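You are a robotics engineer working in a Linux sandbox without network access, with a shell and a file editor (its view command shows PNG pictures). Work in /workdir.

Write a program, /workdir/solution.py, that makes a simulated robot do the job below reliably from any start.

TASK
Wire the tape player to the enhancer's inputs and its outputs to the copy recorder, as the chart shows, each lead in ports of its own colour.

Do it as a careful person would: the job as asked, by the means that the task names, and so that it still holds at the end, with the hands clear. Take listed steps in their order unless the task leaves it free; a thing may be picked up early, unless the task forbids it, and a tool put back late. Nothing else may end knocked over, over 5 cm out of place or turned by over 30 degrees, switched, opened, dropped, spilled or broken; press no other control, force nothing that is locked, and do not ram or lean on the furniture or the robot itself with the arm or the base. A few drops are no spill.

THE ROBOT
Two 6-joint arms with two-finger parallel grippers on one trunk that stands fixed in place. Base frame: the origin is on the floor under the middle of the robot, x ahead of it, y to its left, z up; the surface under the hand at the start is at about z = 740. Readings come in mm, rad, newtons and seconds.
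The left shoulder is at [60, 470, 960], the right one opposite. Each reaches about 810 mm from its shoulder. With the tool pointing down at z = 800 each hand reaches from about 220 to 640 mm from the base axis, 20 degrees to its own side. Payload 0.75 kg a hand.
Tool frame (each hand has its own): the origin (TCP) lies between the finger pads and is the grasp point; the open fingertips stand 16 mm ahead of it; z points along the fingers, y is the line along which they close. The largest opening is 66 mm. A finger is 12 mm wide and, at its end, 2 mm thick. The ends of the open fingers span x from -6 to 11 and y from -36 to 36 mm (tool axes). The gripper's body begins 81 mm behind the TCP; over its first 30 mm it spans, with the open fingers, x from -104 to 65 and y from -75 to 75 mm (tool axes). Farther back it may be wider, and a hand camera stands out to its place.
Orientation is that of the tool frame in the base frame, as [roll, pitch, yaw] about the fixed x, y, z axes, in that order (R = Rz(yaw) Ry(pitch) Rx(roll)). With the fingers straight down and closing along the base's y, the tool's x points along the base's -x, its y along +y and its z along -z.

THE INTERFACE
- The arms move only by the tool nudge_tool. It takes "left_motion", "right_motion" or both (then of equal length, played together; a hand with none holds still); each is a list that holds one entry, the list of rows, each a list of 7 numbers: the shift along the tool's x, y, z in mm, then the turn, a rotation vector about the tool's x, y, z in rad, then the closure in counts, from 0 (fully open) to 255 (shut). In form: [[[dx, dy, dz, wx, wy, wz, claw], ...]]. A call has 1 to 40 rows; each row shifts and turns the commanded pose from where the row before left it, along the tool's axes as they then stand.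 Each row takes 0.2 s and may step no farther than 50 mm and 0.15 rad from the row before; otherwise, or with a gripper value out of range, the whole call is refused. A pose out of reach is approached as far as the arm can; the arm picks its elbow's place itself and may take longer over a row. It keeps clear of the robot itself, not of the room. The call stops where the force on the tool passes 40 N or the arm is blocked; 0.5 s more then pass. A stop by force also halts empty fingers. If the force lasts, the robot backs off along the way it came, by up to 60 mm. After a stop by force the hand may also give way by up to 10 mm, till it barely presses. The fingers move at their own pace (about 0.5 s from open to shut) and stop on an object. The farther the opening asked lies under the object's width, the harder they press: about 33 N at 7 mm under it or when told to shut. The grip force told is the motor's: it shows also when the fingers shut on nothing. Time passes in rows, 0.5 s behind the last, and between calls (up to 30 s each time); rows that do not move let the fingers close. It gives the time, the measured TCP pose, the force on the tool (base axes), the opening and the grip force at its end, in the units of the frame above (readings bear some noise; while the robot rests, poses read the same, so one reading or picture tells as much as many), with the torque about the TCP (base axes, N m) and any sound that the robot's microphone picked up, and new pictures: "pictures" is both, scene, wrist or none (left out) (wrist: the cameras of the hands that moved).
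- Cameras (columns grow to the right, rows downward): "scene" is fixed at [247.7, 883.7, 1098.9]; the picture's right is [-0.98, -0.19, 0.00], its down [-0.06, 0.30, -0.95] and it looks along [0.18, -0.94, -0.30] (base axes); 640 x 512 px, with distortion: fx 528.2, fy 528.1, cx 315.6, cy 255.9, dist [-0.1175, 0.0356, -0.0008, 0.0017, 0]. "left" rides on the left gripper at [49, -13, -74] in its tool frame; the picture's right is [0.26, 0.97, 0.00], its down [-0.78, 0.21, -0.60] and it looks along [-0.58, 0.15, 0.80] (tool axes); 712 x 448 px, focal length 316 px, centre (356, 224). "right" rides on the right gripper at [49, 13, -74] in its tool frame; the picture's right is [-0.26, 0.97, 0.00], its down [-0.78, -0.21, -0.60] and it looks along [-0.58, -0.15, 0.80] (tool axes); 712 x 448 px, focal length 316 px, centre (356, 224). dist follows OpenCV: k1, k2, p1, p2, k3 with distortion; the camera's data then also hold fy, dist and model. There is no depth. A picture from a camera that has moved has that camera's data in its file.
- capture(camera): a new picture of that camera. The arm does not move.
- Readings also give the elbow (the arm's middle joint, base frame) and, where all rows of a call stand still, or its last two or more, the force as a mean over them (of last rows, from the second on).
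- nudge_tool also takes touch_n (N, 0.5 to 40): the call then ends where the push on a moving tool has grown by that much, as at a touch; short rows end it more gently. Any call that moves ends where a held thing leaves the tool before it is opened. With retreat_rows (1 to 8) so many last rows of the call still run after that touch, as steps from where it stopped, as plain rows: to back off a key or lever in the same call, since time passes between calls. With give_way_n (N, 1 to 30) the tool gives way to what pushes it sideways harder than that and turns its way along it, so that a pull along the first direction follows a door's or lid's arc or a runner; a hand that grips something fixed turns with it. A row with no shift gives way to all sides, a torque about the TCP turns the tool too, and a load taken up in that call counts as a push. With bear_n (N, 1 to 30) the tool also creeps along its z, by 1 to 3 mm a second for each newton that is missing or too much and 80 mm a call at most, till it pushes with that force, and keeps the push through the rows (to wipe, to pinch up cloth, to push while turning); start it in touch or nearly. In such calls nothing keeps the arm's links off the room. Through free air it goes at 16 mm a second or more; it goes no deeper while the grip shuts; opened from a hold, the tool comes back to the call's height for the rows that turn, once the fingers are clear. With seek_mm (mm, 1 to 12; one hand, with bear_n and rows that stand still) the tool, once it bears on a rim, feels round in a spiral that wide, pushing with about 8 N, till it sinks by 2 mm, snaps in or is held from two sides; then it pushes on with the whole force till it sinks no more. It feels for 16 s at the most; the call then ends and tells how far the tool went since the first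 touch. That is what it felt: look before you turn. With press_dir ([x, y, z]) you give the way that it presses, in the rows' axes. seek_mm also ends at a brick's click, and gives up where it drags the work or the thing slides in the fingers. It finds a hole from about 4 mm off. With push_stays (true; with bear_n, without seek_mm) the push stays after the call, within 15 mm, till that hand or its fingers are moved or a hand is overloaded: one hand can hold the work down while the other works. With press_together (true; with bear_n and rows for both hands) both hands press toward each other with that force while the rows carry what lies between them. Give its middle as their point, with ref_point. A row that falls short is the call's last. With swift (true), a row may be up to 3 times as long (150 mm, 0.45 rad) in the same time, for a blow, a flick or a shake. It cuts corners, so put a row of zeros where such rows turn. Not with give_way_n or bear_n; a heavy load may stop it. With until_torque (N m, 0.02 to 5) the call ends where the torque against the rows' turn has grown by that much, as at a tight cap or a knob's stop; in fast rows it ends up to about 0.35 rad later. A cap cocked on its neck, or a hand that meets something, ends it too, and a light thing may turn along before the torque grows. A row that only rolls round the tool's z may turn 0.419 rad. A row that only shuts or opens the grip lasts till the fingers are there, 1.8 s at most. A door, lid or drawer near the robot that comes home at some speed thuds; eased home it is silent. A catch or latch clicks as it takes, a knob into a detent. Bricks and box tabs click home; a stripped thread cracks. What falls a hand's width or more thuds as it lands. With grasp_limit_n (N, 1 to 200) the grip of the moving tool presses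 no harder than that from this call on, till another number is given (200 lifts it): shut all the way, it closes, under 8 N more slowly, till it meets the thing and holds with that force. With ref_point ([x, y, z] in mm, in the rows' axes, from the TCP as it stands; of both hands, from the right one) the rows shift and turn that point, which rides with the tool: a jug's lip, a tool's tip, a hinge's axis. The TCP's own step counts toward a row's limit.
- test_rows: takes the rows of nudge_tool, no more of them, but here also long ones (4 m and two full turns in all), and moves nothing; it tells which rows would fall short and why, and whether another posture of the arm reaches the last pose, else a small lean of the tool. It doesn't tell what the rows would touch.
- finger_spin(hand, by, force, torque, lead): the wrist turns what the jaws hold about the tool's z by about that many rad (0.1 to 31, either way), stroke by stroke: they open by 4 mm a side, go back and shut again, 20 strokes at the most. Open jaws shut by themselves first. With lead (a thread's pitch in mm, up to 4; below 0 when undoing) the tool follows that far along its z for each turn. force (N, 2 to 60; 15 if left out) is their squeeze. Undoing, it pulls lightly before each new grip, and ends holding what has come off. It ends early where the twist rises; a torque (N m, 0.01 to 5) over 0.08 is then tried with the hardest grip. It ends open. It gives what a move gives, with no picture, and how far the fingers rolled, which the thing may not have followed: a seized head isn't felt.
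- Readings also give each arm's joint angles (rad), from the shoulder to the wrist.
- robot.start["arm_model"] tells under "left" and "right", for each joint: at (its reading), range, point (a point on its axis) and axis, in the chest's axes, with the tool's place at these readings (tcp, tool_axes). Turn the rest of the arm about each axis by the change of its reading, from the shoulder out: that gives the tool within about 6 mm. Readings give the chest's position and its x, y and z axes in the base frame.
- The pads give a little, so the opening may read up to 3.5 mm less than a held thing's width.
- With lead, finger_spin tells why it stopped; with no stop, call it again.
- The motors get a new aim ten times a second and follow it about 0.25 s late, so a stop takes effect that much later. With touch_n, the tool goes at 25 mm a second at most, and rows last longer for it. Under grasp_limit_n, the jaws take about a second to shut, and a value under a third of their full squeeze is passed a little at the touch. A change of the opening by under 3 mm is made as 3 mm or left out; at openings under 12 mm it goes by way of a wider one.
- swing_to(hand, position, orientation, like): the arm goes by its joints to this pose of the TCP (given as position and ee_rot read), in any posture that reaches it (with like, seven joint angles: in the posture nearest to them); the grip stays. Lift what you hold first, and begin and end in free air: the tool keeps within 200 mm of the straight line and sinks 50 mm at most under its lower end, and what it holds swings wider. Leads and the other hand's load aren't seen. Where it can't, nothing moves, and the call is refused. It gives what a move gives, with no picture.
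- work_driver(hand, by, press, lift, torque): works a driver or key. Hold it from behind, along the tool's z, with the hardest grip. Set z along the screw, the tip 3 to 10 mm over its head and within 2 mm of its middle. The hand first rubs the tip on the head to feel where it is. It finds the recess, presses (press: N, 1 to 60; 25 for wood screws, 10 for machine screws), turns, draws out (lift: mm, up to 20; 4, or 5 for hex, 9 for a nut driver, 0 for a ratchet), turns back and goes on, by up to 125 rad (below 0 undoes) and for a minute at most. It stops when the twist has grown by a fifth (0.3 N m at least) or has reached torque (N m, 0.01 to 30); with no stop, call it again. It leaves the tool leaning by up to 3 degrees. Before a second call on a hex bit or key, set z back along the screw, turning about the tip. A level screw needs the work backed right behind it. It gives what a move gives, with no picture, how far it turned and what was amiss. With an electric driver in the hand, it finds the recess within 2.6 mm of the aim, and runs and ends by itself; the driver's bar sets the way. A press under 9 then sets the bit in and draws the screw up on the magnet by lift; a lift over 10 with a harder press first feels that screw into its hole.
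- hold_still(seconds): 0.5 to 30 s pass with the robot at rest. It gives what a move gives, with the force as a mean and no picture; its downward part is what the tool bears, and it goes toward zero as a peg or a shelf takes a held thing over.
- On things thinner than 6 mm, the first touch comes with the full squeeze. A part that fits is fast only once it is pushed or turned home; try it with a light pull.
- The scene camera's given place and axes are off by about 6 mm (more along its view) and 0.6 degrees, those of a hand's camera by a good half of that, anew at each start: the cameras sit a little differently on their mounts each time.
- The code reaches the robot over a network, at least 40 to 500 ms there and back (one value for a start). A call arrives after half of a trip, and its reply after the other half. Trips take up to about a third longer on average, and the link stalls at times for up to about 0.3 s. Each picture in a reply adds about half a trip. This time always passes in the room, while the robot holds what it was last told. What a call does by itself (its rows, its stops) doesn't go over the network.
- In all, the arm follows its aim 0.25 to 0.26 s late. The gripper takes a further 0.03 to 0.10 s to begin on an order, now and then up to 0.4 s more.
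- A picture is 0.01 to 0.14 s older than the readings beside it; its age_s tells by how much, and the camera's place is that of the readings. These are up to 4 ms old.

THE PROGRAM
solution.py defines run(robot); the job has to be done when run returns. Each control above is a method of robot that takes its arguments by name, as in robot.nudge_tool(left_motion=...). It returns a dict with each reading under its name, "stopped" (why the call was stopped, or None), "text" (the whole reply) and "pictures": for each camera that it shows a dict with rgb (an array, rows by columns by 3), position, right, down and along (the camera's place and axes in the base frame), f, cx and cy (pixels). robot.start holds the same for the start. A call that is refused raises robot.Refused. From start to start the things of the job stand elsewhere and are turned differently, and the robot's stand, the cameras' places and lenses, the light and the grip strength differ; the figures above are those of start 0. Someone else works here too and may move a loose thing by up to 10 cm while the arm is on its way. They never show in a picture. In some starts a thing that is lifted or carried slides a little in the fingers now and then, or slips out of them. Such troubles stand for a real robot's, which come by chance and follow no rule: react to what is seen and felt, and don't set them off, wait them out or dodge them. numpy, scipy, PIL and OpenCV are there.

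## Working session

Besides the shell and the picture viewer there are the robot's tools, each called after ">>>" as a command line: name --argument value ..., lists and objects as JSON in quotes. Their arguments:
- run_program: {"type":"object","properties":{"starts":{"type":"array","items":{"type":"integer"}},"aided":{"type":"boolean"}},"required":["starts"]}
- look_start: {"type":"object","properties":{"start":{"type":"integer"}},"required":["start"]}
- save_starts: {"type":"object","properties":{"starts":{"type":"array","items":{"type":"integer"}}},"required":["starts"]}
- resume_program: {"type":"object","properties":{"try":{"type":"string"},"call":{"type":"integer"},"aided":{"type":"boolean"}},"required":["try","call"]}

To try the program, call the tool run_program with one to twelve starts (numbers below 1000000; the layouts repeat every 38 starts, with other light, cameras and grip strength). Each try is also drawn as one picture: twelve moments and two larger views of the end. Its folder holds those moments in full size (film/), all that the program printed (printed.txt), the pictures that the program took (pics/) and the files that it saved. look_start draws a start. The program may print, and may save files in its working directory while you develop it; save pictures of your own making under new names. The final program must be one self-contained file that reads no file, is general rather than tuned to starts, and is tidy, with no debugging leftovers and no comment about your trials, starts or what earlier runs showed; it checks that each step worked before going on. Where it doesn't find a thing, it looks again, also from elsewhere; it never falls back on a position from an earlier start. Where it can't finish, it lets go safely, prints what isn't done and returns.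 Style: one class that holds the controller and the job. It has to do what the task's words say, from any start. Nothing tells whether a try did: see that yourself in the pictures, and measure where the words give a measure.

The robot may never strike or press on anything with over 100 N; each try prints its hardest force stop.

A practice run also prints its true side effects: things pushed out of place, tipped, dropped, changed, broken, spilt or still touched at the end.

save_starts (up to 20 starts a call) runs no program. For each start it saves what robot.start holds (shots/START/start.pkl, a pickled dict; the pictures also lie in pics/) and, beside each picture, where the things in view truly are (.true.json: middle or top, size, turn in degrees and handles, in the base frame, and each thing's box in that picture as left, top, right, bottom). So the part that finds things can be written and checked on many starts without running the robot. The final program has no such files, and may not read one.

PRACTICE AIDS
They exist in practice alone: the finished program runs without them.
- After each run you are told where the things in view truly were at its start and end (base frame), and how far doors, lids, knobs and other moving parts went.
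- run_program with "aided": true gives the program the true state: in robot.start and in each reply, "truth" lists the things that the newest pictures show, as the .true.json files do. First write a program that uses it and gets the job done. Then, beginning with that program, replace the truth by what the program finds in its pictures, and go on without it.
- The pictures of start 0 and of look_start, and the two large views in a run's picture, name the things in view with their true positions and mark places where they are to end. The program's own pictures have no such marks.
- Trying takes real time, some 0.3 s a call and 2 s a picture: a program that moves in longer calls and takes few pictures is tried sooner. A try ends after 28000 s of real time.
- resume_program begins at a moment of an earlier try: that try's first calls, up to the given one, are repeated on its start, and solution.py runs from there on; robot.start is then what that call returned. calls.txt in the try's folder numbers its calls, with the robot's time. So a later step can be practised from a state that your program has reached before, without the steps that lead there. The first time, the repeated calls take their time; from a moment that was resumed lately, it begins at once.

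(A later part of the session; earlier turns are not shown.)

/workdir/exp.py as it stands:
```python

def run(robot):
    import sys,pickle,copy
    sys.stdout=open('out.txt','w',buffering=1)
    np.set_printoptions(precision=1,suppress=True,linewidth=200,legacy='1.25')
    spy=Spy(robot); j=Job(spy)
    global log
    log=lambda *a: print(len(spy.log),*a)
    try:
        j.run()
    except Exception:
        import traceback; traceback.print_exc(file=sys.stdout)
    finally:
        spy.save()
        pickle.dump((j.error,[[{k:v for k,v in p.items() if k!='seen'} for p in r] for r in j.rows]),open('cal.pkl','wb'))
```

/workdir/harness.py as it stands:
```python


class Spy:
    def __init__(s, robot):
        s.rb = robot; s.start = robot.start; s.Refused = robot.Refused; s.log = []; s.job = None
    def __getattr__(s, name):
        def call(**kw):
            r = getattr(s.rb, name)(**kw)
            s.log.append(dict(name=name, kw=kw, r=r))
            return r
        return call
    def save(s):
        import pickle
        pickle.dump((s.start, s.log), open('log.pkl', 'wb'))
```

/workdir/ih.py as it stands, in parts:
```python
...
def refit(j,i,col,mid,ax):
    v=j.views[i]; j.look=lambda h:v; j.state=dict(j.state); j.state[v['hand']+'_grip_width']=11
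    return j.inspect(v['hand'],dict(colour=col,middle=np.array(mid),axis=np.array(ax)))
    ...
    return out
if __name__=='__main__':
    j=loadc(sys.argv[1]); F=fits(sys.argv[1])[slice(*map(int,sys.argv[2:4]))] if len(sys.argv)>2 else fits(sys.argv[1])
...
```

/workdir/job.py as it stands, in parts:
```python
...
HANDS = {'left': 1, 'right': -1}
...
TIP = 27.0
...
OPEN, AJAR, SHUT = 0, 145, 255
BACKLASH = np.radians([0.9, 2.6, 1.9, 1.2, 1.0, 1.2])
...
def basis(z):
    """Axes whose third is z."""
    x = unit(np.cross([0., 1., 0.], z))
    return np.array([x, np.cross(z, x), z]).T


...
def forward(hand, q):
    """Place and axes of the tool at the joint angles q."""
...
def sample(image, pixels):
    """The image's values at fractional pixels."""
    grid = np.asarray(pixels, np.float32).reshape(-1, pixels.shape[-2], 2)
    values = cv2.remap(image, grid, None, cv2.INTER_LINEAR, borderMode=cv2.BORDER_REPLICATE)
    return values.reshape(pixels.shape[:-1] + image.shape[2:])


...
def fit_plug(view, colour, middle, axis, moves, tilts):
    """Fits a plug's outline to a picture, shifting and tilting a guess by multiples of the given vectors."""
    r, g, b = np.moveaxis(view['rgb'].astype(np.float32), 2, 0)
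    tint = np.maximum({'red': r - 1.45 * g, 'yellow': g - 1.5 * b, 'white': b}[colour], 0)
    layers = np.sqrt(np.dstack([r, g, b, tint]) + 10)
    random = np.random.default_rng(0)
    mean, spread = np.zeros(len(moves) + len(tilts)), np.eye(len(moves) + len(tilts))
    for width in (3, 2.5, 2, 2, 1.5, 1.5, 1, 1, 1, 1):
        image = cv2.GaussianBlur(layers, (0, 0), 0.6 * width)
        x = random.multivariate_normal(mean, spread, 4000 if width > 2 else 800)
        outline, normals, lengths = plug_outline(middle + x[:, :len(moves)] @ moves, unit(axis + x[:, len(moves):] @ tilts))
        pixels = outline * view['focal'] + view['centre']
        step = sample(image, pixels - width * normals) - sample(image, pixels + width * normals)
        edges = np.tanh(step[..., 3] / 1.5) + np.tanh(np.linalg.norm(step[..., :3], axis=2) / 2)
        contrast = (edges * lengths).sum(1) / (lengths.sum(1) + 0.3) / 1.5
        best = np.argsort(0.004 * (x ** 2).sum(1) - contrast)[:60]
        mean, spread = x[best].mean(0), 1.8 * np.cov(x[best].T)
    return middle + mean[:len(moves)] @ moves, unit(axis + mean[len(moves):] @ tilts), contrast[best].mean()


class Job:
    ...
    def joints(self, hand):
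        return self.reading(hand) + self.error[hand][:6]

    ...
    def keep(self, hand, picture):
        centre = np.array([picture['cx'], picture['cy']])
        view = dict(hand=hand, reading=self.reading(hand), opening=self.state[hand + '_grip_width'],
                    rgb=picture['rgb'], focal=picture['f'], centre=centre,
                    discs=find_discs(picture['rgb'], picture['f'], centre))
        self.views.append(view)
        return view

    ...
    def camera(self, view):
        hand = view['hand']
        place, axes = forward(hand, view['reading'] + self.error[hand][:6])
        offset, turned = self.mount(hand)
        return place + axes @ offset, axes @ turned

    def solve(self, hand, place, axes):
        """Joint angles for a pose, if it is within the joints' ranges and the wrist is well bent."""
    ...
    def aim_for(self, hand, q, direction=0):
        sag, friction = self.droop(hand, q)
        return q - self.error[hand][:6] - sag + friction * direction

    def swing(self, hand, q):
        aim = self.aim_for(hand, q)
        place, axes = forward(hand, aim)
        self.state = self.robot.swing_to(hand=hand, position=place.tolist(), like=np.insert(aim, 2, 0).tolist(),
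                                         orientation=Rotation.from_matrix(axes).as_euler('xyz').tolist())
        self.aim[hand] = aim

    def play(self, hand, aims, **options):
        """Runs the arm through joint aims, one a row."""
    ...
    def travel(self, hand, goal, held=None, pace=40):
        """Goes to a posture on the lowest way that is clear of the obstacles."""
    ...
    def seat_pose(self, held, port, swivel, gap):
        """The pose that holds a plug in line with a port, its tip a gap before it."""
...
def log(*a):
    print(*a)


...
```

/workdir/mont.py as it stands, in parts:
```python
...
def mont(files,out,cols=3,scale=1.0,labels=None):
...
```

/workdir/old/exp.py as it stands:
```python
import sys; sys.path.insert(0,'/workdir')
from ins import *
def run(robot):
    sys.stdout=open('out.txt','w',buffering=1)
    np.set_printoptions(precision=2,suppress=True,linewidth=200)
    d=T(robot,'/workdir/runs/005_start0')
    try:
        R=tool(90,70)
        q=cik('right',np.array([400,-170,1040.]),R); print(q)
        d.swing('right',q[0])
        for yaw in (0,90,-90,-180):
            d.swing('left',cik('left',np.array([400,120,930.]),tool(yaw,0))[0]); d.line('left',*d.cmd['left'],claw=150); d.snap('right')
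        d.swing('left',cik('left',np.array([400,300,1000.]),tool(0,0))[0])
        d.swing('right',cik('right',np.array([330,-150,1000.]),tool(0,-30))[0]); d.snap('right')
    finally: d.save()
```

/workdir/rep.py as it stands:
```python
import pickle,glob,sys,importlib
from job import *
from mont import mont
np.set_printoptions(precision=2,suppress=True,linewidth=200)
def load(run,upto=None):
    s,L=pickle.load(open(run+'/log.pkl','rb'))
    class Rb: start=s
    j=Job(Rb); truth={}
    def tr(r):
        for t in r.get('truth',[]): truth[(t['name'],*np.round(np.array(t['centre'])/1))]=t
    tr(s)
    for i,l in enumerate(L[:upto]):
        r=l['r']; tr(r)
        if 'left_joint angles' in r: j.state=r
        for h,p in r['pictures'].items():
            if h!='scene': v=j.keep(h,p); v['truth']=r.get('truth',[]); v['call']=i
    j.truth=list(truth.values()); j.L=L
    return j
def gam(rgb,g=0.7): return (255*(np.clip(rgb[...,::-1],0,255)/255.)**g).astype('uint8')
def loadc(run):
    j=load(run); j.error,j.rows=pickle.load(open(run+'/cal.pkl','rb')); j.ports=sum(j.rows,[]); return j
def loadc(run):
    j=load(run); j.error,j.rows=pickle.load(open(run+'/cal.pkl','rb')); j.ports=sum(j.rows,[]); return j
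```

View /workdir/v/a.png

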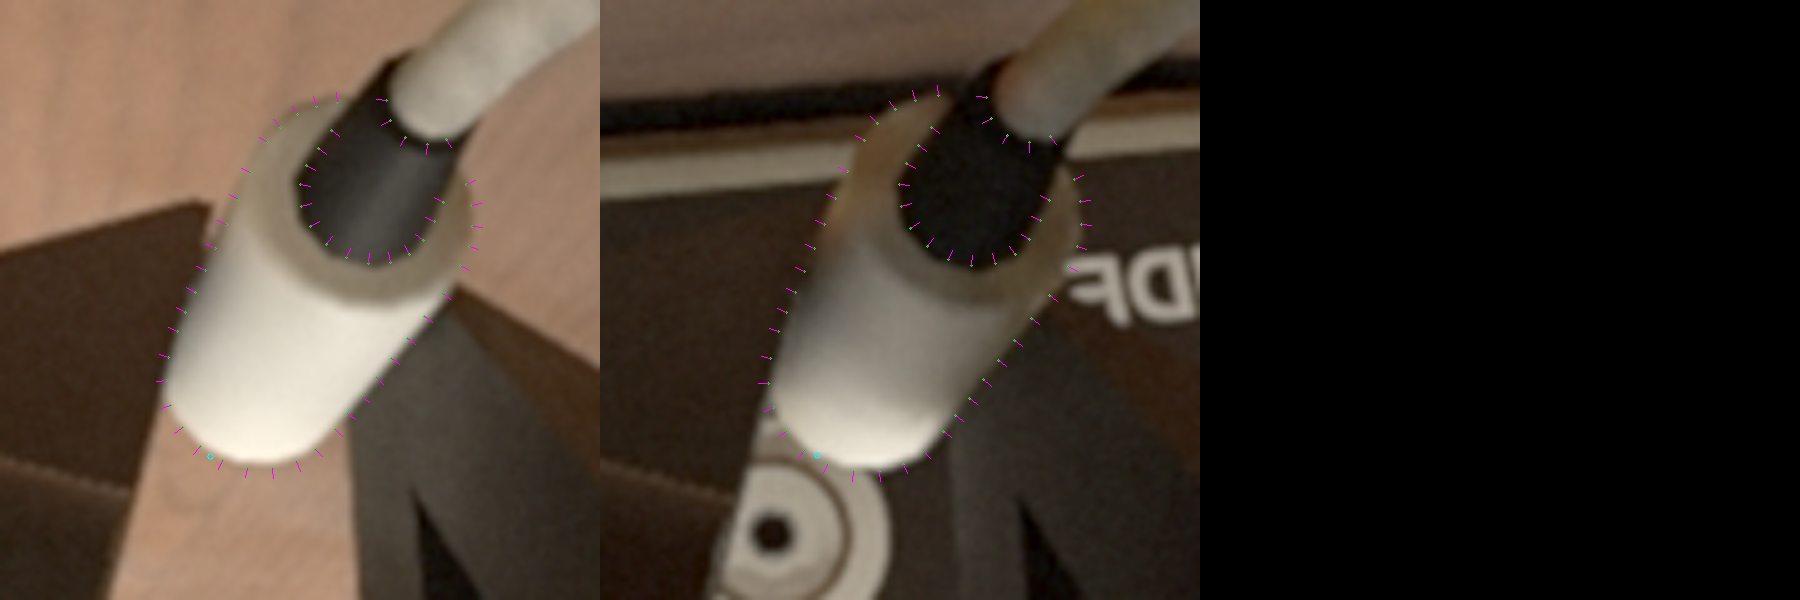

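```bash
cd /workdir && python - <<'E'
s=open('job.py').read()
s=s.replace('''    layers = np.sqrt(np.dstack([r, g, b, tint]) + 10)
''','''    layers = np.dstack([r, g, b, tint])
''')
s=s.replace('''        edges = np.tanh(step[..., 3] / 1.5) + np.tanh(np.linalg.norm(step[..., :3], axis=2) / 2)
        contrast = (edges * lengths).sum(1) / (lengths.sum(1) + 0.3) / 1.5
''','''        edges = sum(rise / (np.abs(rise) + 20) for rise in (step[..., 3], np.linalg.norm(step[..., :3], axis=2) / 1.5))
        contrast = (edges * lengths).sum(1) / (lengths.sum(1) + 0.3)
''')
open('job.py','w').write(s)
E
python - <<'E'
import ih,time
from ih import *
r='runs/015_start51'; j=loadc(r)
for i in (30,31):
  for m,a in (([2.5,0,13.8],40),([2.5,0,17],55),([0,0,10],25)):
    t=time.time();h=refit(j,i,'white',m,[-np.cos(np.radians(a)),0,np.sin(np.radians(a))])
print(time.time()-t)
E
cat job.py harness.py exp.py > solution.py
```

```text
  inspect 32 [ 4.54  0.67 13.82] [-0.98 35.97] 0.83 11
  inspect 32 [ 4.36  0.73 14.19] [-1.02 35.85] 0.83 11
  inspect 32 [ 5.15  0.49 12.69] [-0.82 36.51] 0.83 11
  inspect 32 [ 6.2  -0.02 10.93] [-0.23 37.3 ] 0.73 11
  inspect 32 [ 6.12  0.02 11.13] [-0.23 37.29] 0.73 11
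  inspect 32 [ 6.36 -0.09 10.58] [-0.17 37.39] 0.73 11
0.371981143951416
```

>>> run_program --starts '[51]' --aided true

```text
start 51: the program ran to its end; ended at 536 s after 241 calls; force stops 0; side effects: dub right1 lead a is still touched; dub left2 lead a is still touched; dub right1 lead is still touched; picture: runs/016_start51/film.png
truly, at the start (base frame, mm): red lead middle [267.0, 151.0, 742.0]; red plug middle [261.0, 324.0, 746.0], turned 166.0 degrees; red plug middle [259.0, -24.0, 746.0], turned 168.0 degrees; yellow lead middle [313.0, 121.0, 743.0]; yellow plug middle [300.0, 292.0, 746.0], turned 138.0 degrees; yellow plug middle [309.0, -56.0, 746.0], turned 171.0 degrees; white lead middle [355.0, 182.0, 743.0]; white plug middle [336.0, 353.0, 746.0], turned 160.0 degrees; white plug middle [354.0, 6.0, 746.0], turned 175.0 degrees; white lead middle [245.0, -355.0, 743.0]; white plug middle [229.0, -183.0, 747.0], turned -7.0 degrees; white plug middle [253.0, -526.0, 746.0], turned 16.0 degrees; red lead middle [276.0, -281.0, 743.0]; red plug middle [245.0, -111.0, 746.0], turned 17.0 degrees; red plug middle [281.0, -451.0, 747.0], turned -15.0 degrees; yellow lead middle [347.0, -315.0, 742.0]
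truly, at the end (base frame, mm): red lead middle [337.0, 448.0, 1023.0]; red plug middle [366.0, 471.0, 1074.0], turned -153.0 degrees; red plug middle [323.0, 440.0, 833.0], turned -104.0 degrees; yellow lead middle [336.0, 145.0, 754.0]; yellow plug middle [437.0, 255.0, 790.0], turned 89.0 degrees; yellow plug middle [306.0, -32.0, 747.0], turned 153.0 degrees; white lead middle [352.0, 142.0, 754.0]; white plug middle [437.0, 210.0, 790.0], turned 89.0 degrees; white plug middle [353.0, 1.0, 747.0], turned -166.0 degrees; white lead middle [332.0, -461.0, 935.0]; white plug middle [364.0, -471.0, 1072.0], turned -112.0 degrees; white plug middle [419.0, -436.0, 790.0], turned -98.0 degrees; red lead middle [301.0, -268.0, 757.0]; red plug middle [245.0, -111.0, 747.0], turned 26.0 degrees; red plug middle [427.0, -346.0, 790.0], turned 84.0 degrees; yellow lead middle [340.0, -285.0, 755.0]
```

```bash
cd /workdir && grep -v settle runs/016_start51/out.txt | cut -c1-330 | tail -n +3; python ih.py runs/016_start51
```

```text
59 plan yellow [439.9 257.1 789.7] [292.4 291.1 746.5] (19.543705789196448, 40, 0)
59 plan white [440.4 212.1 789.8] [327.5 352.8 746.5] (19.733997020092815, 40, 0)
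59 plan red [440.9 167.2 789.9] [253.2 322.5 746.5] (19.221967681511636, 40, 16)
61  near 30 [{'colour': 'white', 'place': array([327.4, 354.1, 746.5]), 'heading': 1.621195853199535, 'score': 1.2996752, 'shape': 1.0, 'tail': 0.9989172}]
65   down [1.2 0.4 0. ] [-3.8, 0.5, 10.2]
66   width 11.9
68   inspect 31 [ 2.7  1.  15.2] [-1.4 35.4] 0.81 11.9
68  seating (8.766502583351164, 20)
70   inspect 32 [ 3.8  0.4 13. ] [-0.8 35.8] 0.74 11.6
73   inspect 33 [ 4.6  0.1 11.8] [-0.5 37. ] 0.79 11.6
74   seek [16.1 -0.4 -0. ] stopped in row 5 (left hand): it sank and bears again, or is held from two sides; the commanded pose is now the measured one ['the left tool went since the first touch: [14.1, 1.8, 0.2]', 'heard: snap', 'stopped in row 5 (left hand): it sank and bears again, or is held from two sides; the commanded pos
83 plugs 36 [('white', [349.0, 7.0], 275, 78, 237), ('red', [255.0, -24.0], 269, 79, 228), ('yellow', [305.0, -56.0], 272, 81, 183), ('red', [254.0, 322.0], 90, 79, 239), ('yellow', [293.0, 291.0], 92, 81, 212), ('red', [281.0, -461.0], 271, 81, -207), ('red', [242.0, -117.0], 104, 81, -191), ('white', [227.0, -191.0], 93, 80, -
83 plan yellow [440.3 257.1 789.8] [292.6 291.1 746.5] (19.535427516453606, 40, 0)
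83 plan red [441.  167.3 789.9] [253.9 322.2 746.5] (19.211905500277553, 40, 16)
85  near 37 [{'colour': 'yellow', 'place': array([292.8, 292.3, 746.5]), 'heading': 1.6089693150325957, 'score': 1.2773466, 'shape': 0.97734654, 'tail': 1.0}]
89   down [ 0.6 -0.1  0.3] [-4.3, 3.4, 11.2]
90   width 11.6
92   inspect 38 [ 1.9  0.7 15.3] [-0.5 36.6] 0.85 11.6
92  seating (8.713048918436149, 20)
94   inspect 39 [ 1.6  0.8 15.7] [ 0.1 35.9] 0.68 11.6
97   inspect 40 [ 2.   0.6 14.8] [ 0.3 36.6] 0.71 11.6
98   seek [ 9.9 -0.2  1.4] stopped in row 5 (left hand): it sank and bears again, or is held from two sides; the commanded pose is now the measured one ['the left tool went since the first touch: [7.8, 3.4, 5.8]', 'stopped in row 5 (left hand): it sank and bears again, or is held from two sides; the commanded pose is now the mea
101   inspect 41 [ 3.4  0.6 13.6] [-0.2 38. ] 0.65 11.6
105   inspect 42 [ 3.7  0.5 13.6] [-0.1 37.7] 0.73 11.6
106   seek [17.1  1.3 -1.2] stopped in row 5 (left hand): it sank and bears again, or is held from two sides; the commanded pose is now the measured one ['the left tool went since the first touch: [13.3, 0.3, 0.9]', 'heard: snap', 'stopped in row 5 (left hand): it sank and bears again, or is held from two sides; the commanded po
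115 plugs 45 [('white', [347.0, 3.0], 290, 78, 238), ('yellow', [303.0, -42.0], 276, 78, 208), ('red', [254.0, 323.0], 90, 79, 238), ('red', [254.0, -22.0], 269, 79, 227), ('red', [279.0, -457.0], 271, 81, -202), ('white', [225.0, -189.0], 95, 81, -264), ('red', [241.0, -115.0], 105, 81, -188), ('yellow', [349.0, -143.0], 91, 81
115 plan red [441.  167.2 790. ] [254.  322.9 746.5] (19.210131612459897, 40, 16)
117  near 46 [{'colour': 'red', 'place': array([253.4, 324.7, 746.5]), 'heading': 1.5745809202936885, 'score': 1.2872329, 'shape': 0.98723286, 'tail': 1.0}]
121   down [ 0.9 -0.7 -0.2] [-4.0, 2.7, 11.5]
122   width 11.9
124   inspect 47 [-0.2  0.9 20.7] [-0.4 36.5] 0.7 11.6
124  seating (10.06337080883497, 10)
126   inspect 48 [-0.1  0.9 20.3] [ 0.1 36.3] 0.71 11.6
130   inspect 49 [ 0.4  0.8 19.4] [ 0.3 36.6] 0.71 11.6
131   seek [ 8.3 -6.9  2.8] stopped in row 5 (left hand): it sank and bears again, or is held from two sides; the commanded pose is now the measured one ['the left tool went since the first touch: [5.0, -1.6, 7.2]', 'stopped in row 5 (left hand): it sank and bears again, or is held from two sides; the commanded pose is now the m
134   inspect 50 [ 3.5  0.8 18.8] [ 1.4 53.9] 0.68 11.6
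137   inspect 51 [ 4.   0.6 17.3] [ 1.4 54.1] 0.62 11.6
138   seek [25.5 -5.9  7.3] stopped in row 5 (left hand): it sank and bears again, or is held from two sides; the commanded pose is now the measured one ['the left tool went since the first touch: [22.7, -2.2, 10.7]', 'stopped in row 5 (left hand): it sank and bears again, or is held from two sides; the commanded pose is now the
141   inspect 52 [ 9.8 -0.4 18.9] [ 4.4 35.6] 0.31 11.6
144   inspect 53 [ 9.4  0.6 21.4] [ 7.7 31.7] 0.41 11.6
147   inspect 54 [ 9.5  0.9 21.5] [ 9.7 31. ] 0.38 11.6
148   seek [19.  -1.  -1.2] None ['the left tool went since the first touch: [0.6, 0.8, 0.8]']
157 plugs 57 [('white', [226.0, -184.0], 92, 79, 267), ('white', [254.0, -523.0], 277, 79, 279), ('red', [242.0, -113.0], 98, 81, 192), ('yellow', [350.0, -140.0], 86, 81, 221), ('red', [281.0, -449.0], 265, 81, 202), ('yellow', [327.0, -483.0], 266, 81, 253), ('white', [346.0, 5.0], 291, 81, -240), ('yellow', [301.0, -28.0], 27
157 plan red [ 436.4 -345.2  790. ] [ 280.8 -449.3  746.5] (19.326036844826874, 40, 0)
157 plan yellow [ 432.4 -389.7  790.1] [ 327.5 -483.4  746.5] (19.382896253149102, 40, 0)
157 plan white [ 428.5 -434.2  790.1] [ 253.8 -523.4  746.5] (17.930384450630513, 34, -16)
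159  near 58 [{'colour': 'yellow', 'place': array([ 328.1, -485.5,  746.5]), 'heading': 4.634891278733628, 'score': 1.299834, 'shape': 0.99983394, 'tail': 1.0}]
163   down [ 0.6 -0.9 -0.9] [-5.5, 1.2, 9.0]
164   width 11.9
166   inspect 59 [ 1.  -0.2 14.5] [-0.1 38.1] 0.75 11.6
166  seating (8.728611594660808, -30)
168   inspect 60 [ 1.5 -0.1 13.6] [-0.7 37.7] 0.73 11.6
172   inspect 61 [ 1.5 -0.2 13.9] [-0.9 37.8] 0.73 11.6
173   seek [16.7 -1.2 -1. ] stopped in row 5 (right hand): it sank and bears again, or is held from two sides; the commanded pose is now the measured one ['the right tool went since the first touch: [13.3, -1.6, 1.1]', 'heard: snap', 'stopped in row 5 (right hand): it sank and bears again, or is held from two sides; the commande
182 plugs 64 [('white', [228.0, -185.0], 92, 79, 269), ('white', [255.0, -524.0], 277, 79, 278), ('yellow', [356.0, -132.0], 74, 78, 197), ('red', [244.0, -113.0], 98, 81, 192), ('red', [282.0, -449.0], 267, 81, 203), ('white', [349.0, 5.0], 291, 81, -238), ('yellow', [303.0, -27.0], 271, 81, -220), ('white', [404.0, 301.0], 153
182 plan red [ 436.4 -345.2  790.1] [ 281.7 -449.3  746.5] (19.326459138566626, 40, 0)
182 plan white [ 428.6 -434.2  790.1] [ 255.1 -524.1  746.5] (17.652978251974794, 40, -16)
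184  near 65 [{'colour': 'red', 'place': array([ 281.3, -451.1,  746.5]), 'heading': 4.670589538572113, 'score': 1.3, 'shape': 1.0, 'tail': 1.0}]
188   down [ 0.7  0.3 -0.8] [-2.8, 2.0, 13.9]
189   width 11.9
191   inspect 66 [ 1.1  0.  13.9] [ 0.5 40. ] 0.7 11.6
191  seating (8.641489789023936, -30)
193   inspect 67 [ 0.5 -0.2 14.7] [-0.5 38.1] 0.61 11.6
197   inspect 68 [ 1.2 -0.2 13.5] [-0.7 38.4] 0.65 11.6
198   seek [18.  -2.  -0.9] stopped in row 5 (right hand): it sank and bears again, or is held from two sides; the commanded pose is now the measured one ['the right tool went since the first touch: [11.9, -1.6, -0.1]', 'heard: snap', 'stopped in row 5 (right hand): it sank and bears again, or is held from two sides; the command
207 plugs 71 [('white', [226.0, -184.0], 92, 80, 269), ('white', [254.0, -524.0], 277, 79, 277), ('yellow', [356.0, -125.0], 70, 78, 187), ('red', [242.0, -113.0], 98, 72, 191), ('white', [347.0, 4.0], 290, 81, -238), ('yellow', [301.0, -28.0], 271, 81, -218), ('white', [404.0, 299.0], 321, 1, -471)]
207 plan white [ 428.7 -434.1  790.1] [ 253.8 -524.3  746.5] (17.58494631327191, 40, -24)
209  near 72 [{'colour': 'white', 'place': array([ 254.5, -524.8,  746.5]), 'heading': 4.823779145834961, 'score': 1.1097995, 'shape': 0.82452273, 'tail': 0.95092255}]
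213   down [ 2.4 -0.2 -1.3] [-2.4, 2.5, 12.8]
214   width 11.9
216   inspect 73 [-3.  -0.  24.5] [ 1.3 43.1] 0.59 11.9
216  seating (9.117907930872768, -20)
218   inspect 74 [-0.5  0.1 22.3] [ 2.3 36.1] 0.84 11.9
221   inspect 75 [-0.5  0.1 22.2] [ 2.4 36. ] 0.85 11.6
222   seek [27.6 -3.5 -9.1] stopped in row 5 (right hand): it sank and bears again, or is held from two sides; the commanded pose is now the measured one ['the right tool went since the first touch: [23.0, -2.4, 0.4]', 'heard: snap', 'stopped in row 5 (right hand): it sank and bears again, or is held from two sides; the commande
231 plugs 78 [('white', [226.0, -183.0], 90, 75, 266), ('yellow', [357.0, -124.0], 70, 79, 187), ('red', [242.0, -112.0], 98, 72, 191), ('white', [347.0, 5.0], 291, 81, -238), ('yellow', [301.0, -27.0], 271, 81, -219), ('white', [404.0, 300.0], 150, 1, -307)]
231 plan white [ 450.3 -200.   790.4] [ 225.6 -183.2  746.5] (18.01411720914789, 30, 24)
233  near 79 [{'colour': 'white', 'place': array([ 225.5, -185. ,  746.5]), 'heading': 1.5682900347544866, 'score': 1.2852912, 'shape': 0.98529124, 'tail': 1.0}]
237   down [ 0.8  1.7 -0.1] [-2.7, -5.0, 12.1]
238   width 11.6
240   inspect 80 [-0.6 -0.3 20.3] [-0.2 22.3] 0.79 11.6
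240  seating None
241 filled [True, True, False, False, False, False, False, False, False, True, True, True]
```

View /workdir/v/a.png

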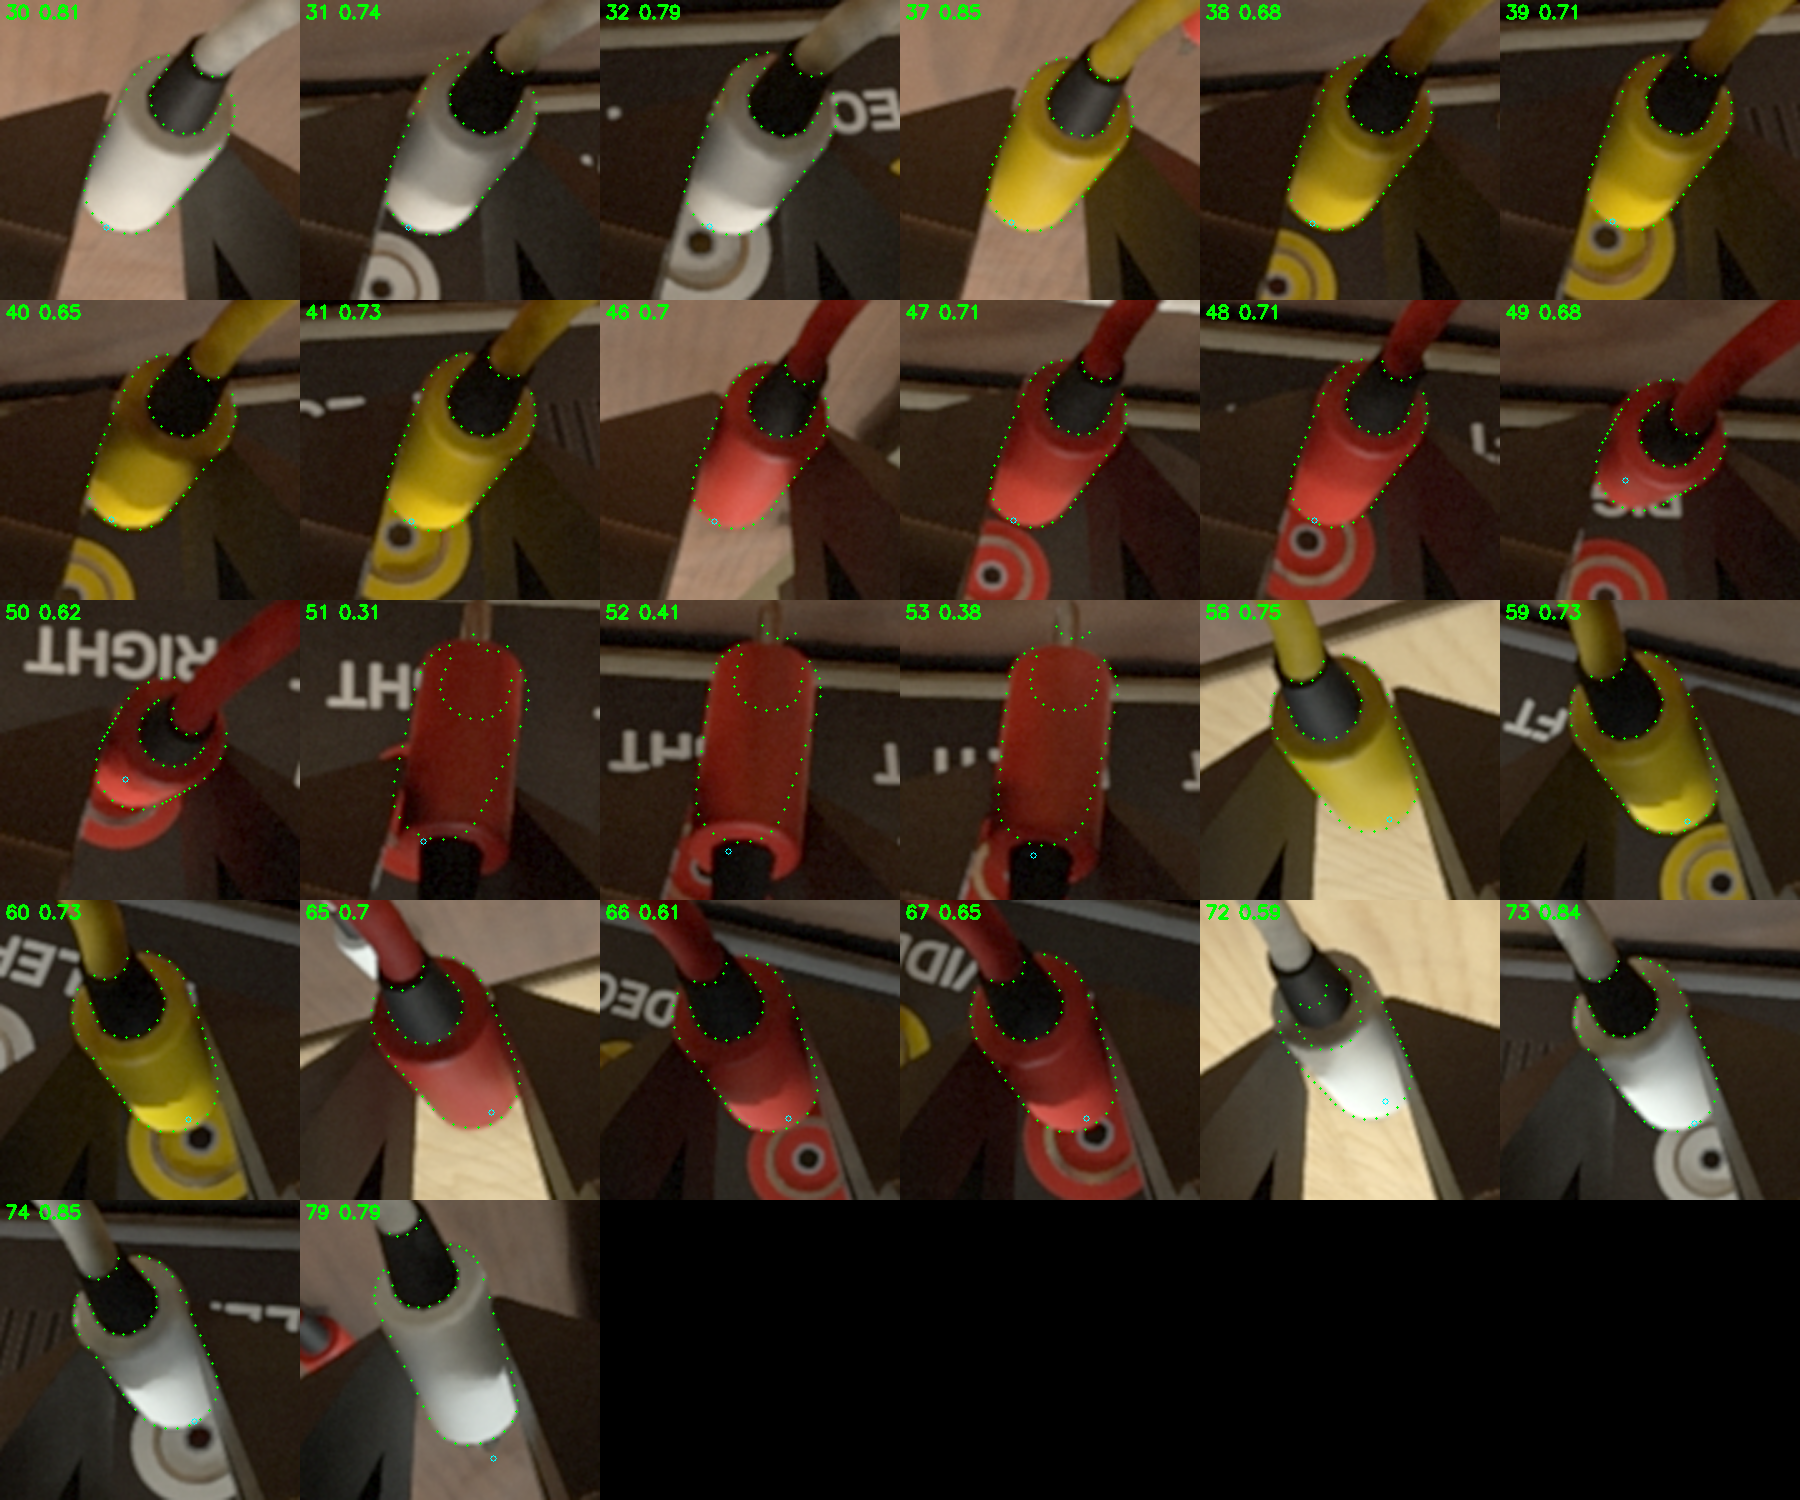

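```bash
cd /workdir && cat > hole.py <<'E'
from ih import *
def patch(j,v,port,h,R=16,res=0.125):
    o,A=j.camera(v); B=basis(port['axis']); g=np.arange(-R,R+.01,res)
    P=port['place']-h*port['axis']+g[None,:,None]*B[:,0]+g[:,None,None]*B[:,1]
    L=(P-o)@A; return sample(v['rgb'],L[...,:2]/L[...,2:]*v['focal']+v['centre'])
if __name__=='__main__':
    r='runs/016_start51'; j=loadc(r); ims=[];lab=[]
    for pi,idx in ((1,(31,32)),(0,(38,39,40,41)),(2,(47,48)),(10,(59,60)),(9,(66,67)),(11,(73,74))):
        for i in idx:
            im=gam(patch(j,j.views[i],j.ports[pi],0)).copy(); cv2.circle(im,(128,128),98,(0,255,0),1); cv2.drawMarker(im,(128,128),(0,255,0),0,10); ims.append(im)
            o,A=j.camera(j.views[i]); d=(o-j.ports[pi]['place'])@basis(j.ports[pi]['axis']); lab.append('%d %.2f %.2f'%(i,d[0]/d[2],d[1]/d[2]))
    for pi in (1,4,7,10):
        c=[(np.linalg.norm(j.camera(v)[0]-j.ports[pi]['place']),i) for i,v in enumerate(j.views[:26]) if any(d[0]==j.ports[pi]['colour'] for d in v['discs']) and patch(j,v,j.ports[pi],0,10)[...,0].mean()>80]
        i=min(c)[1]; im=gam(patch(j,j.views[i],j.ports[pi],0)).copy(); cv2.circle(im,(128,128),98,(0,255,0),1); cv2.drawMarker(im,(128,128),(0,255,0),0,10); ims.append(im)
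        o,A=j.camera(j.views[i]); d=(o-j.ports[pi]['place'])@basis(j.ports[pi]['axis']); lab.append('%d %.2f %.2f'%(i,d[0]/d[2],d[1]/d[2]))
    mont(ims,'v/a.png',6,labels=lab)
E
python hole.py; grep -n "settle" runs/016_start51/out.txt | tr '\n' ' ' | sed 's/ settle//g; s/[0-9]*://g'
```

```text
63    [-1.5  2.9  0.9] 64    [ 0.2 -1.  -0.4] 71    [0.3 1.  0.8] 72    [-0.  -0.1 -0.3] 87    [-1.6  2.   0.7] 88    [ 0.3  0.3 -0.4] 95    [-1.   2.1  0.1] 96    [ 0.3  0.1 -0.5] 102    [-0.6  3.3 -0.2] 103    [ 0.7 -0.6  1.1] 104    [-0.2 -0.9  0.3] 119    [-1.7  2.4  1. ] 120    [-0.1  0.9 -0.1] 127    [ 0.   1.1 -0. ] 128    [-0.6 -0.2  1.1] 129    [0.3 0.4 0.3] 135    [0.1 1.5 1.3] 136    [ 0.3 -0.2 -0.8] 142    [0.2 1.4 0.5] 143    [ 0.6 -0.4  0.3] 145    [0.3 0.9 0.7] 146    [-0.6 -0.2 -0.8] 161    [-3.1 -0.7 -0.7] 162    [ 0.2 -0.4  0.5] 169    [-2.2 -2.1  0. ] 170    [ 0.1  1.1 -0.1] 171    [1.  0.3 0.6] 186    [-2.5 -2.9  1.3] 187    [-0.5  0.2 -0. ] 194    [-1.  -2.4  0.3] 195    [0.2 1.1 0.2] 196    [ 0.7 -0.2  0.2] 211    [-3.4 -2.2  1.4] 212    [-0.2  0.7 -1. ] 219    [-2.1 -1.3 -1.2] 220    [ 0.2 -0.7  0.3] 235    [-2.5 -0.4  0.5] 236    [-0.2 -0.9 -0.8] 
```

View /workdir/v/a.png

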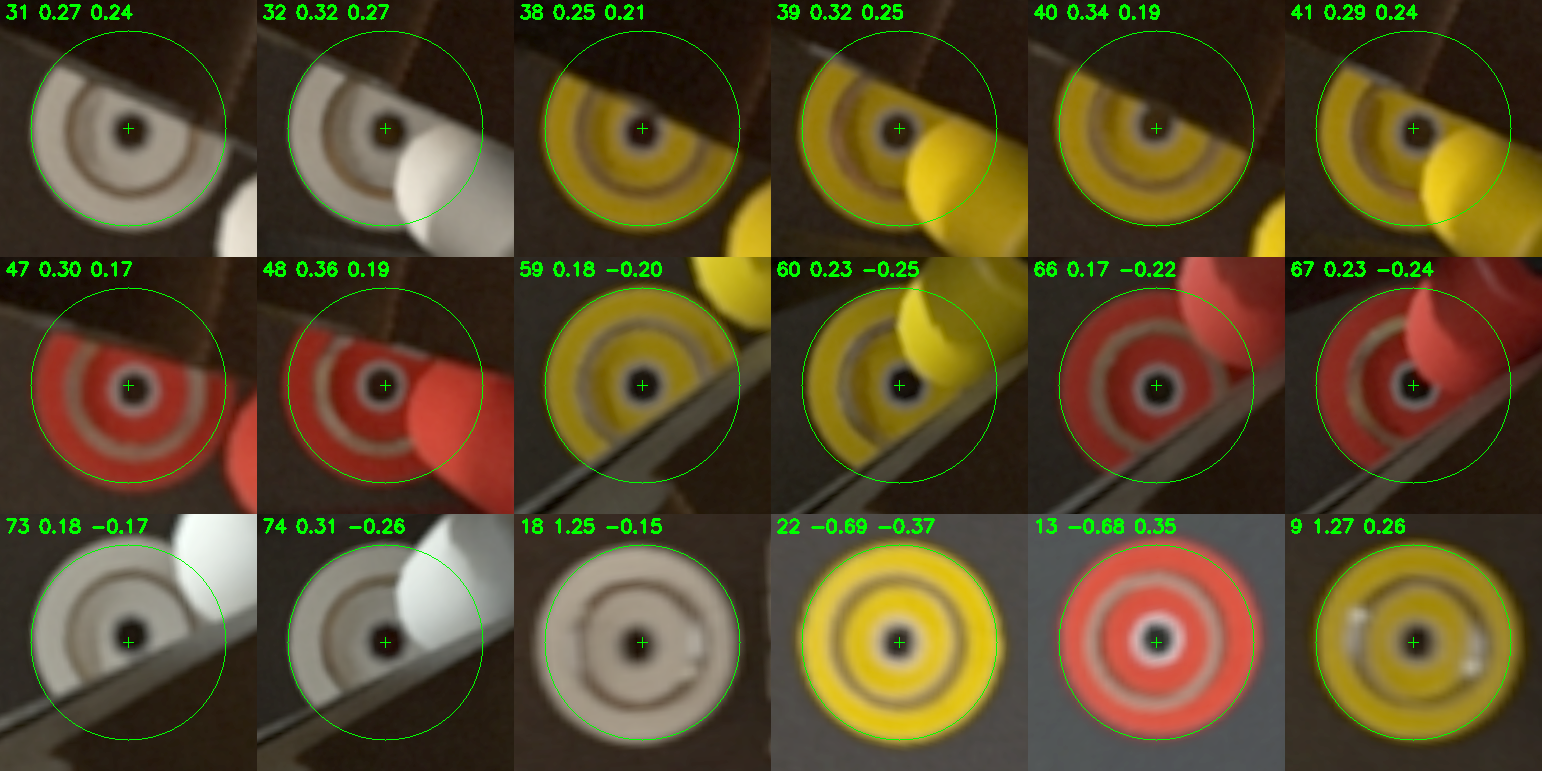

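```bash
cd /workdir && cat >> harness.py <<'E'


def restore(robot, run):
    import pickle, sys
    sys.stdout = open('out.txt', 'w', buffering=1)
    np.set_printoptions(precision=1, suppress=True, linewidth=200, legacy='1.25')
    s, L = pickle.load(open('/workdir/runs/' + run + '/log.pkl', 'rb'))
    spy = Spy(robot); now = spy.start; spy.start = s
    j = Job(spy)
    j.error, j.rows = pickle.load(open('/workdir/runs/' + run + '/cal.pkl', 'rb')); j.ports = sum(j.rows, [])
    for l in L[:53]:
        r = l['r']
        if 'left_joint angles' in r: j.state = r
        for h, p in r['pictures'].items(): j.keep(h, p)
    j.state = robot.hold_still(seconds=0.5)
    for h in HANDS:
        w = j.state[h + '_grip_width']; j.claw[h] = 0 if w > 50 else AJAR if w > 20 else SHUT
        j.swing(h, j.joints(h))
    return j, spy
E
cat > e1.py <<'E'

def run(robot):
    j,spy=restore(robot,'016_start51'); h='left'
    held=dict(colour='yellow',middle=np.array([2,.6,14.8]),axis=np.array([-.8,0,.6])); tip=held['middle']+TIP*held['axis']
    for pi,sw in ((0,20),(4,0)):
        port=j.ports[pi]; B=basis(port['axis'])
        P=lambda g: j.solve(h,*j.seat_pose(held,port,sw,g))
        def err():
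            p,A=forward(h,j.joints(h)); return (p+A@tip-port['place'])@B
        j.travel(h,P(50),held,25)
        goal,before=P(30),P(50); print('dq',np.degrees(goal-before))
        way=np.where(goal>before,1,-1); back=-way*np.maximum(np.abs(goal-before),BACKLASH)
        for name,prof in (('fast',[1,1,.5,0]),('mid',[1,1,.7,.45,.25,.1,0]),('slow',[1,1,.7,.5,.35,.25,.2,.15,.1,.05,0])):
            lead=j.aim_for(h,goal,way)-goal
            for t in range(4):
                j.play(h,goal+lead+np.outer(prof,back)); print(name,'settle',err(),np.degrees(j.joints(h)-goal).round(2).tolist()); lead+=(goal-j.joints(h))*(1 if t<1 else .6)
            a=j.aim[h]
            for g in (28,26,24,22,20,18):
                j.play(h,[a+P(g+1)-goal,a+P(g)-goal]); print('   step',g,err(),np.degrees(j.joints(h)-P(g)).round(2).tolist())
            for n in (2,8):
                j.play(h,goal+lead+np.outer(prof,back)); e=err(); a=j.aim[h]
                j.play(h,[a+P(g)-goal for g in np.linspace(30,22,n+1)[1:]]); print('   go',n,e,err())
E
cat job.py harness.py e1.py > solution.py; sed -n 92,96p runs/016_start51/calls.txt | cut -c1-150
```

```text
92 189.1 s capture
93 193.2 s nudge_tool
94 193.5 s capture
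95 195.8 s nudge_tool
96 197.4 s nudge_tool
```

>>> resume_program --try "016_start51" --call 93 --aided true

```text
start 51: the program ran to its end; ended at 352 s after 89 calls; force stops 0; side effects: dub video1 lead a is still touched; dub video1 lead a does not stay where it was left; picture: runs/017_start51/film.png
truly, at the start (base frame, mm): red lead middle [267.0, 151.0, 742.0]; red plug middle [261.0, 324.0, 746.0], turned 166.0 degrees; red plug middle [259.0, -24.0, 746.0], turned 168.0 degrees; yellow lead middle [313.0, 121.0, 743.0]; yellow plug middle [300.0, 292.0, 746.0], turned 138.0 degrees; yellow plug middle [309.0, -56.0, 746.0], turned 171.0 degrees; white lead middle [355.0, 182.0, 743.0]; white plug middle [336.0, 353.0, 746.0], turned 160.0 degrees; white plug middle [354.0, 6.0, 746.0], turned 175.0 degrees; white lead middle [245.0, -355.0, 743.0]; white plug middle [229.0, -183.0, 747.0], turned -7.0 degrees; white plug middle [253.0, -526.0, 746.0], turned 16.0 degrees; red lead middle [276.0, -281.0, 743.0]; red plug middle [245.0, -111.0, 746.0], turned 17.0 degrees; red plug middle [281.0, -451.0, 747.0], turned -15.0 degrees; yellow lead middle [347.0, -315.0, 742.0]
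truly, at the end (base frame, mm): red lead middle [267.0, 151.0, 742.0]; red plug middle [261.0, 324.0, 746.0], turned 167.0 degrees; red plug middle [259.0, -24.0, 746.0], turned 167.0 degrees; yellow lead middle [404.0, 28.0, 819.0]; yellow plug middle [468.0, -6.0, 839.0], turned -1.0 degrees; yellow plug middle [328.0, -56.0, 747.0], turned -18.0 degrees; white lead middle [392.0, 98.0, 781.0]; white plug middle [437.0, 210.0, 790.0], turned 90.0 degrees; white plug middle [354.0, -57.0, 749.0], turned -19.0 degrees; white lead middle [245.0, -355.0, 743.0]; white plug middle [229.0, -183.0, 747.0], turned -7.0 degrees; white plug middle [253.0, -526.0, 746.0], turned 16.0 degrees; red lead middle [276.0, -281.0, 743.0]; red plug middle [245.0, -111.0, 746.0], turned 17.0 degrees; red plug middle [281.0, -451.0, 747.0], turned -15.0 degrees; yellow lead middle [347.0, -315.0, 742.0]
```

```bash
cd /workdir && cat runs/017_start51/out.txt
```

```text
dq [-2.9  1.2 -2.5 -0.7 -0.8 -2.6]
fast settle [  0.3  -1.2 -29.5] [-0.08, 0.0, -0.02, -0.2, -0.38, 0.28]
fast settle [  0.4  -1.6 -30.7] [0.27, 0.23, -0.36, 0.48, 0.31, -0.29]
fast settle [  0.6  -1.1 -30. ] [-0.08, 0.0, -0.13, 0.31, -0.32, -0.29]
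fast settle [ -0.7   0.8 -29.4] [-0.13, -0.11, 0.04, -0.03, 0.02, -0.01]
   step 28 [ -0.2  -0.4 -27.8] [0.03, -0.01, 0.01, -0.16, -0.02, -0.03]
   step 26 [ -0.9  -0.9 -25.6] [0.02, -0.13, -0.01, -0.11, -0.06, -0.16]
   step 24 [ -0.5  -0.5 -23.5] [-0.05, -0.08, -0.02, -0.07, -0.1, -0.3]
   step 22 [ -0.2   0.1 -22.5] [0.04, -0.1, 0.13, -0.03, -0.02, -0.03]
   step 20 [ -0.7  -0.5 -19.9] [0.03, -0.11, 0.0, 0.01, -0.01, -0.27]
   step 18 [ -0.1   0.8 -18.4] [-0.05, -0.12, 0.16, 0.04, -0.05, -0.0]
   go 2 [  0.2   0.7 -30. ] [  0.4  -0.  -22.5]
   go 8 [ -0.6  -0.2 -30.5] [ -1.   -1.1 -22.7]
mid settle [  0.9  -2.9 -30.3] [0.15, 0.12, -0.13, -0.09, -0.38, 0.16]
mid settle [ -0.5  -0.8 -29. ] [-0.13, -0.11, 0.04, -0.32, -0.32, -0.01]
mid settle [ -0.3   0.1 -29.8] [0.04, 0.0, 0.04, -0.2, 0.08, 0.28]
mid settle [  0.1   0.7 -30. ] [-0.13, -0.11, 0.15, -0.03, -0.21, -0.01]
   step 28 [  0.1   0.7 -28.4] [-0.09, -0.12, 0.13, 0.13, -0.13, -0.14]
   step 26 [  0.8   0.6 -27.1] [0.02, -0.02, 0.11, 0.29, -0.06, -0.28]
   step 24 [ -0.3   0.2 -24. ] [-0.11, -0.14, -0.02, 0.33, -0.1, -0.41]
   step 22 [  0.1   0.4 -22.5] [-0.07, -0.1, 0.02, 0.37, -0.08, -0.26]
   step 20 [ -0.    1.1 -21. ] [-0.09, -0.22, 0.18, 0.41, -0.12, -0.27]
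   step 18 [ -0.6   0.6 -18.3] [-0.11, -0.24, 0.05, 0.44, -0.05, -0.52]
   go 2 [ -1.    0.1 -30.1] [ -0.4   1.1 -22.6]
   go 8 [ -0.7   1.  -30.5] [ -0.2   0.9 -23.3]
slow settle [  0.1  -2.1 -29.3] [-0.13, -0.17, 0.15, -0.49, -0.78, 0.11]
slow settle [ -0.5  -0.1 -29.9] [0.04, 0.0, -0.13, 0.2, 0.19, -0.12]
slow settle [  0.7   0.3 -30.4] [0.04, 0.12, -0.02, 0.08, 0.08, -0.01]
slow settle [ -0.4   0.4 -29.2] [-0.08, 0.0, 0.04, -0.32, 0.02, 0.39]
   step 28 [ -0.2  -0.  -28.5] [0.14, -0.01, 0.13, -0.27, 0.1, 0.43]
   step 26 [ -0.2  -0.3 -25.8] [0.07, 0.04, -0.01, -0.22, 0.06, 0.52]
   step 24 [ -1.   -0.6 -23.6] [0.06, -0.08, 0.03, -0.3, 0.02, 0.39]
   step 22 [ -0.6  -0.7 -21.4] [0.04, 0.02, -0.1, -0.14, 0.09, -0.03]
   step 20 [ -0.2  -0.6 -19.5] [0.03, 0.06, -0.11, -0.11, 0.05, 0.01]
   step 18 [ -0.   -0.  -18.1] [0.07, 0.05, -0.01, -0.08, 0.12, -0.0]
   go 2 [ -0.1  -0.5 -30. ] [ -0.5  -1.  -21.9]
   go 8 [  0.1  -1.5 -30. ] [  0.4  -0.1 -22.5]
dq [ 0.   2.   0.4 -1.5 -1.1  2.6]
fast settle [  1.7   1.1 -28.2] [-0.03, -0.39, 0.98, -0.11, -0.65, 0.59]
fast settle [  0.7  -1.6 -31.3] [0.2, 0.07, -0.22, -0.23, 0.21, 0.18]
fast settle [  0.9   1.1 -30.9] [-0.03, -0.5, 0.75, -0.11, -0.36, 0.07]
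fast settle [ -0.6   0.7 -29.9] [-0.03, 0.07, -0.05, -0.11, 0.15, 0.07]
   step 28 [ -0.6   1.  -27.8] [-0.03, 0.09, -0.07, -0.08, 0.26, 0.05]
   step 26 [ -0.6   0.8 -25.9] [-0.03, 0.05, 0.03, -0.22, 0.13, 0.2]
   step 24 [ -0.6   0.8 -23.7] [-0.03, 0.07, 0.02, -0.18, 0.11, 0.12]
   step 22 [ -0.5   1.3 -20.9] [-0.03, 0.15, 0.01, -0.15, 0.21, -0.01]
   step 20 [ -1.6   2.  -20.1] [-0.14, 0.05, -0.0, -0.17, 0.25, 0.14]
   step 18 [ -1.5   2.1 -17.3] [-0.14, 0.12, -0.01, -0.14, 0.23, 0.07]
   go 2 [ -0.7  -0.6 -30.7] [ -0.2   1.3 -21.2]
   go 8 [ -0.9  -0.4 -31.2] [ -0.6   0.6 -21.7]
mid settle [  1.4   0.2 -30.2] [0.09, -0.5, 1.1, -0.74, -0.65, 0.99]
mid settle [ -0.    0.1 -29.2] [-0.03, 0.18, -0.34, 0.4, 0.21, -0.33]
mid settle [ -0.4  -0.1 -30.9] [-0.03, -0.1, 0.06, -0.11, -0.07, 0.07]
mid settle [ -0.1   0.7 -29.6] [-0.03, 0.07, -0.11, 0.17, 0.15, -0.45]
   step 28 [  0.2   0.6 -27.6] [-0.03, -0.02, 0.05, 0.15, 0.03, -0.3]
   step 26 [ -0.1   1.  -25.8] [-0.03, -0.0, 0.03, 0.07, 0.13, -0.32]
   step 24 [  0.2   1.3 -23.5] [-0.03, -0.04, 0.13, 0.1, 0.11, -0.39]
   step 22 [  0.1   1.4 -21.5] [-0.03, -0.03, 0.12, 0.08, 0.15, -0.3]
   step 20 [ -0.8   2.1 -19.9] [-0.14, -0.07, 0.11, 0.11, 0.14, -0.26]
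   step 18 [ -0.8   2.1 -17.2] [-0.14, 0.0, 0.11, 0.09, 0.12, -0.33]
   go 2 [ -0.3  -0.8 -30.8] [ -0.3   0.9 -21.3]
   go 8 [  0.1  -0.7 -31. ] [ -0.3   0.4 -22.3]
slow settle [  0.2   0.5 -29.7] [-0.03, -0.28, 0.69, -0.51, -0.48, 0.7]
slow settle [  0.4  -0.4 -29.5] [-0.03, 0.01, -0.11, 0.4, -0.07, -0.22]
slow settle [  0.6   0.6 -27.9] [0.09, 0.18, 0.18, -0.34, 0.04, 0.07]
slow settle [  0.1  -1.1 -30.9] [-0.03, -0.1, -0.11, 0.29, -0.19, -0.1]
   step 28 [ -1.   -0.2 -29.9] [-0.14, -0.2, -0.07, 0.21, -0.14, -0.07]
   step 26 [ -0.8   0.3 -27. ] [-0.14, -0.12, -0.09, 0.3, -0.04, -0.15]
   step 24 [ -1.1  -0.5 -26.2] [-0.14, -0.22, -0.1, 0.22, -0.17, -0.05]
   step 22 [ -0.7   0.1 -22.7] [-0.14, -0.14, 0.01, 0.25, -0.19, -0.24]
   step 20 [ -0.5   0.7 -19.9] [-0.14, -0.07, -0.0, 0.34, -0.09, -0.26]
   step 18 [ -1.3   0.9 -19.2] [-0.2, -0.17, -0.01, 0.26, -0.05, -0.11]
   go 2 [ -0.1   0.7 -28.3] [ -1.3   1.2 -22.2]
   go 8 [ -1.5  -0.1 -30.4] [ -1.5   0.4 -23.2]
```

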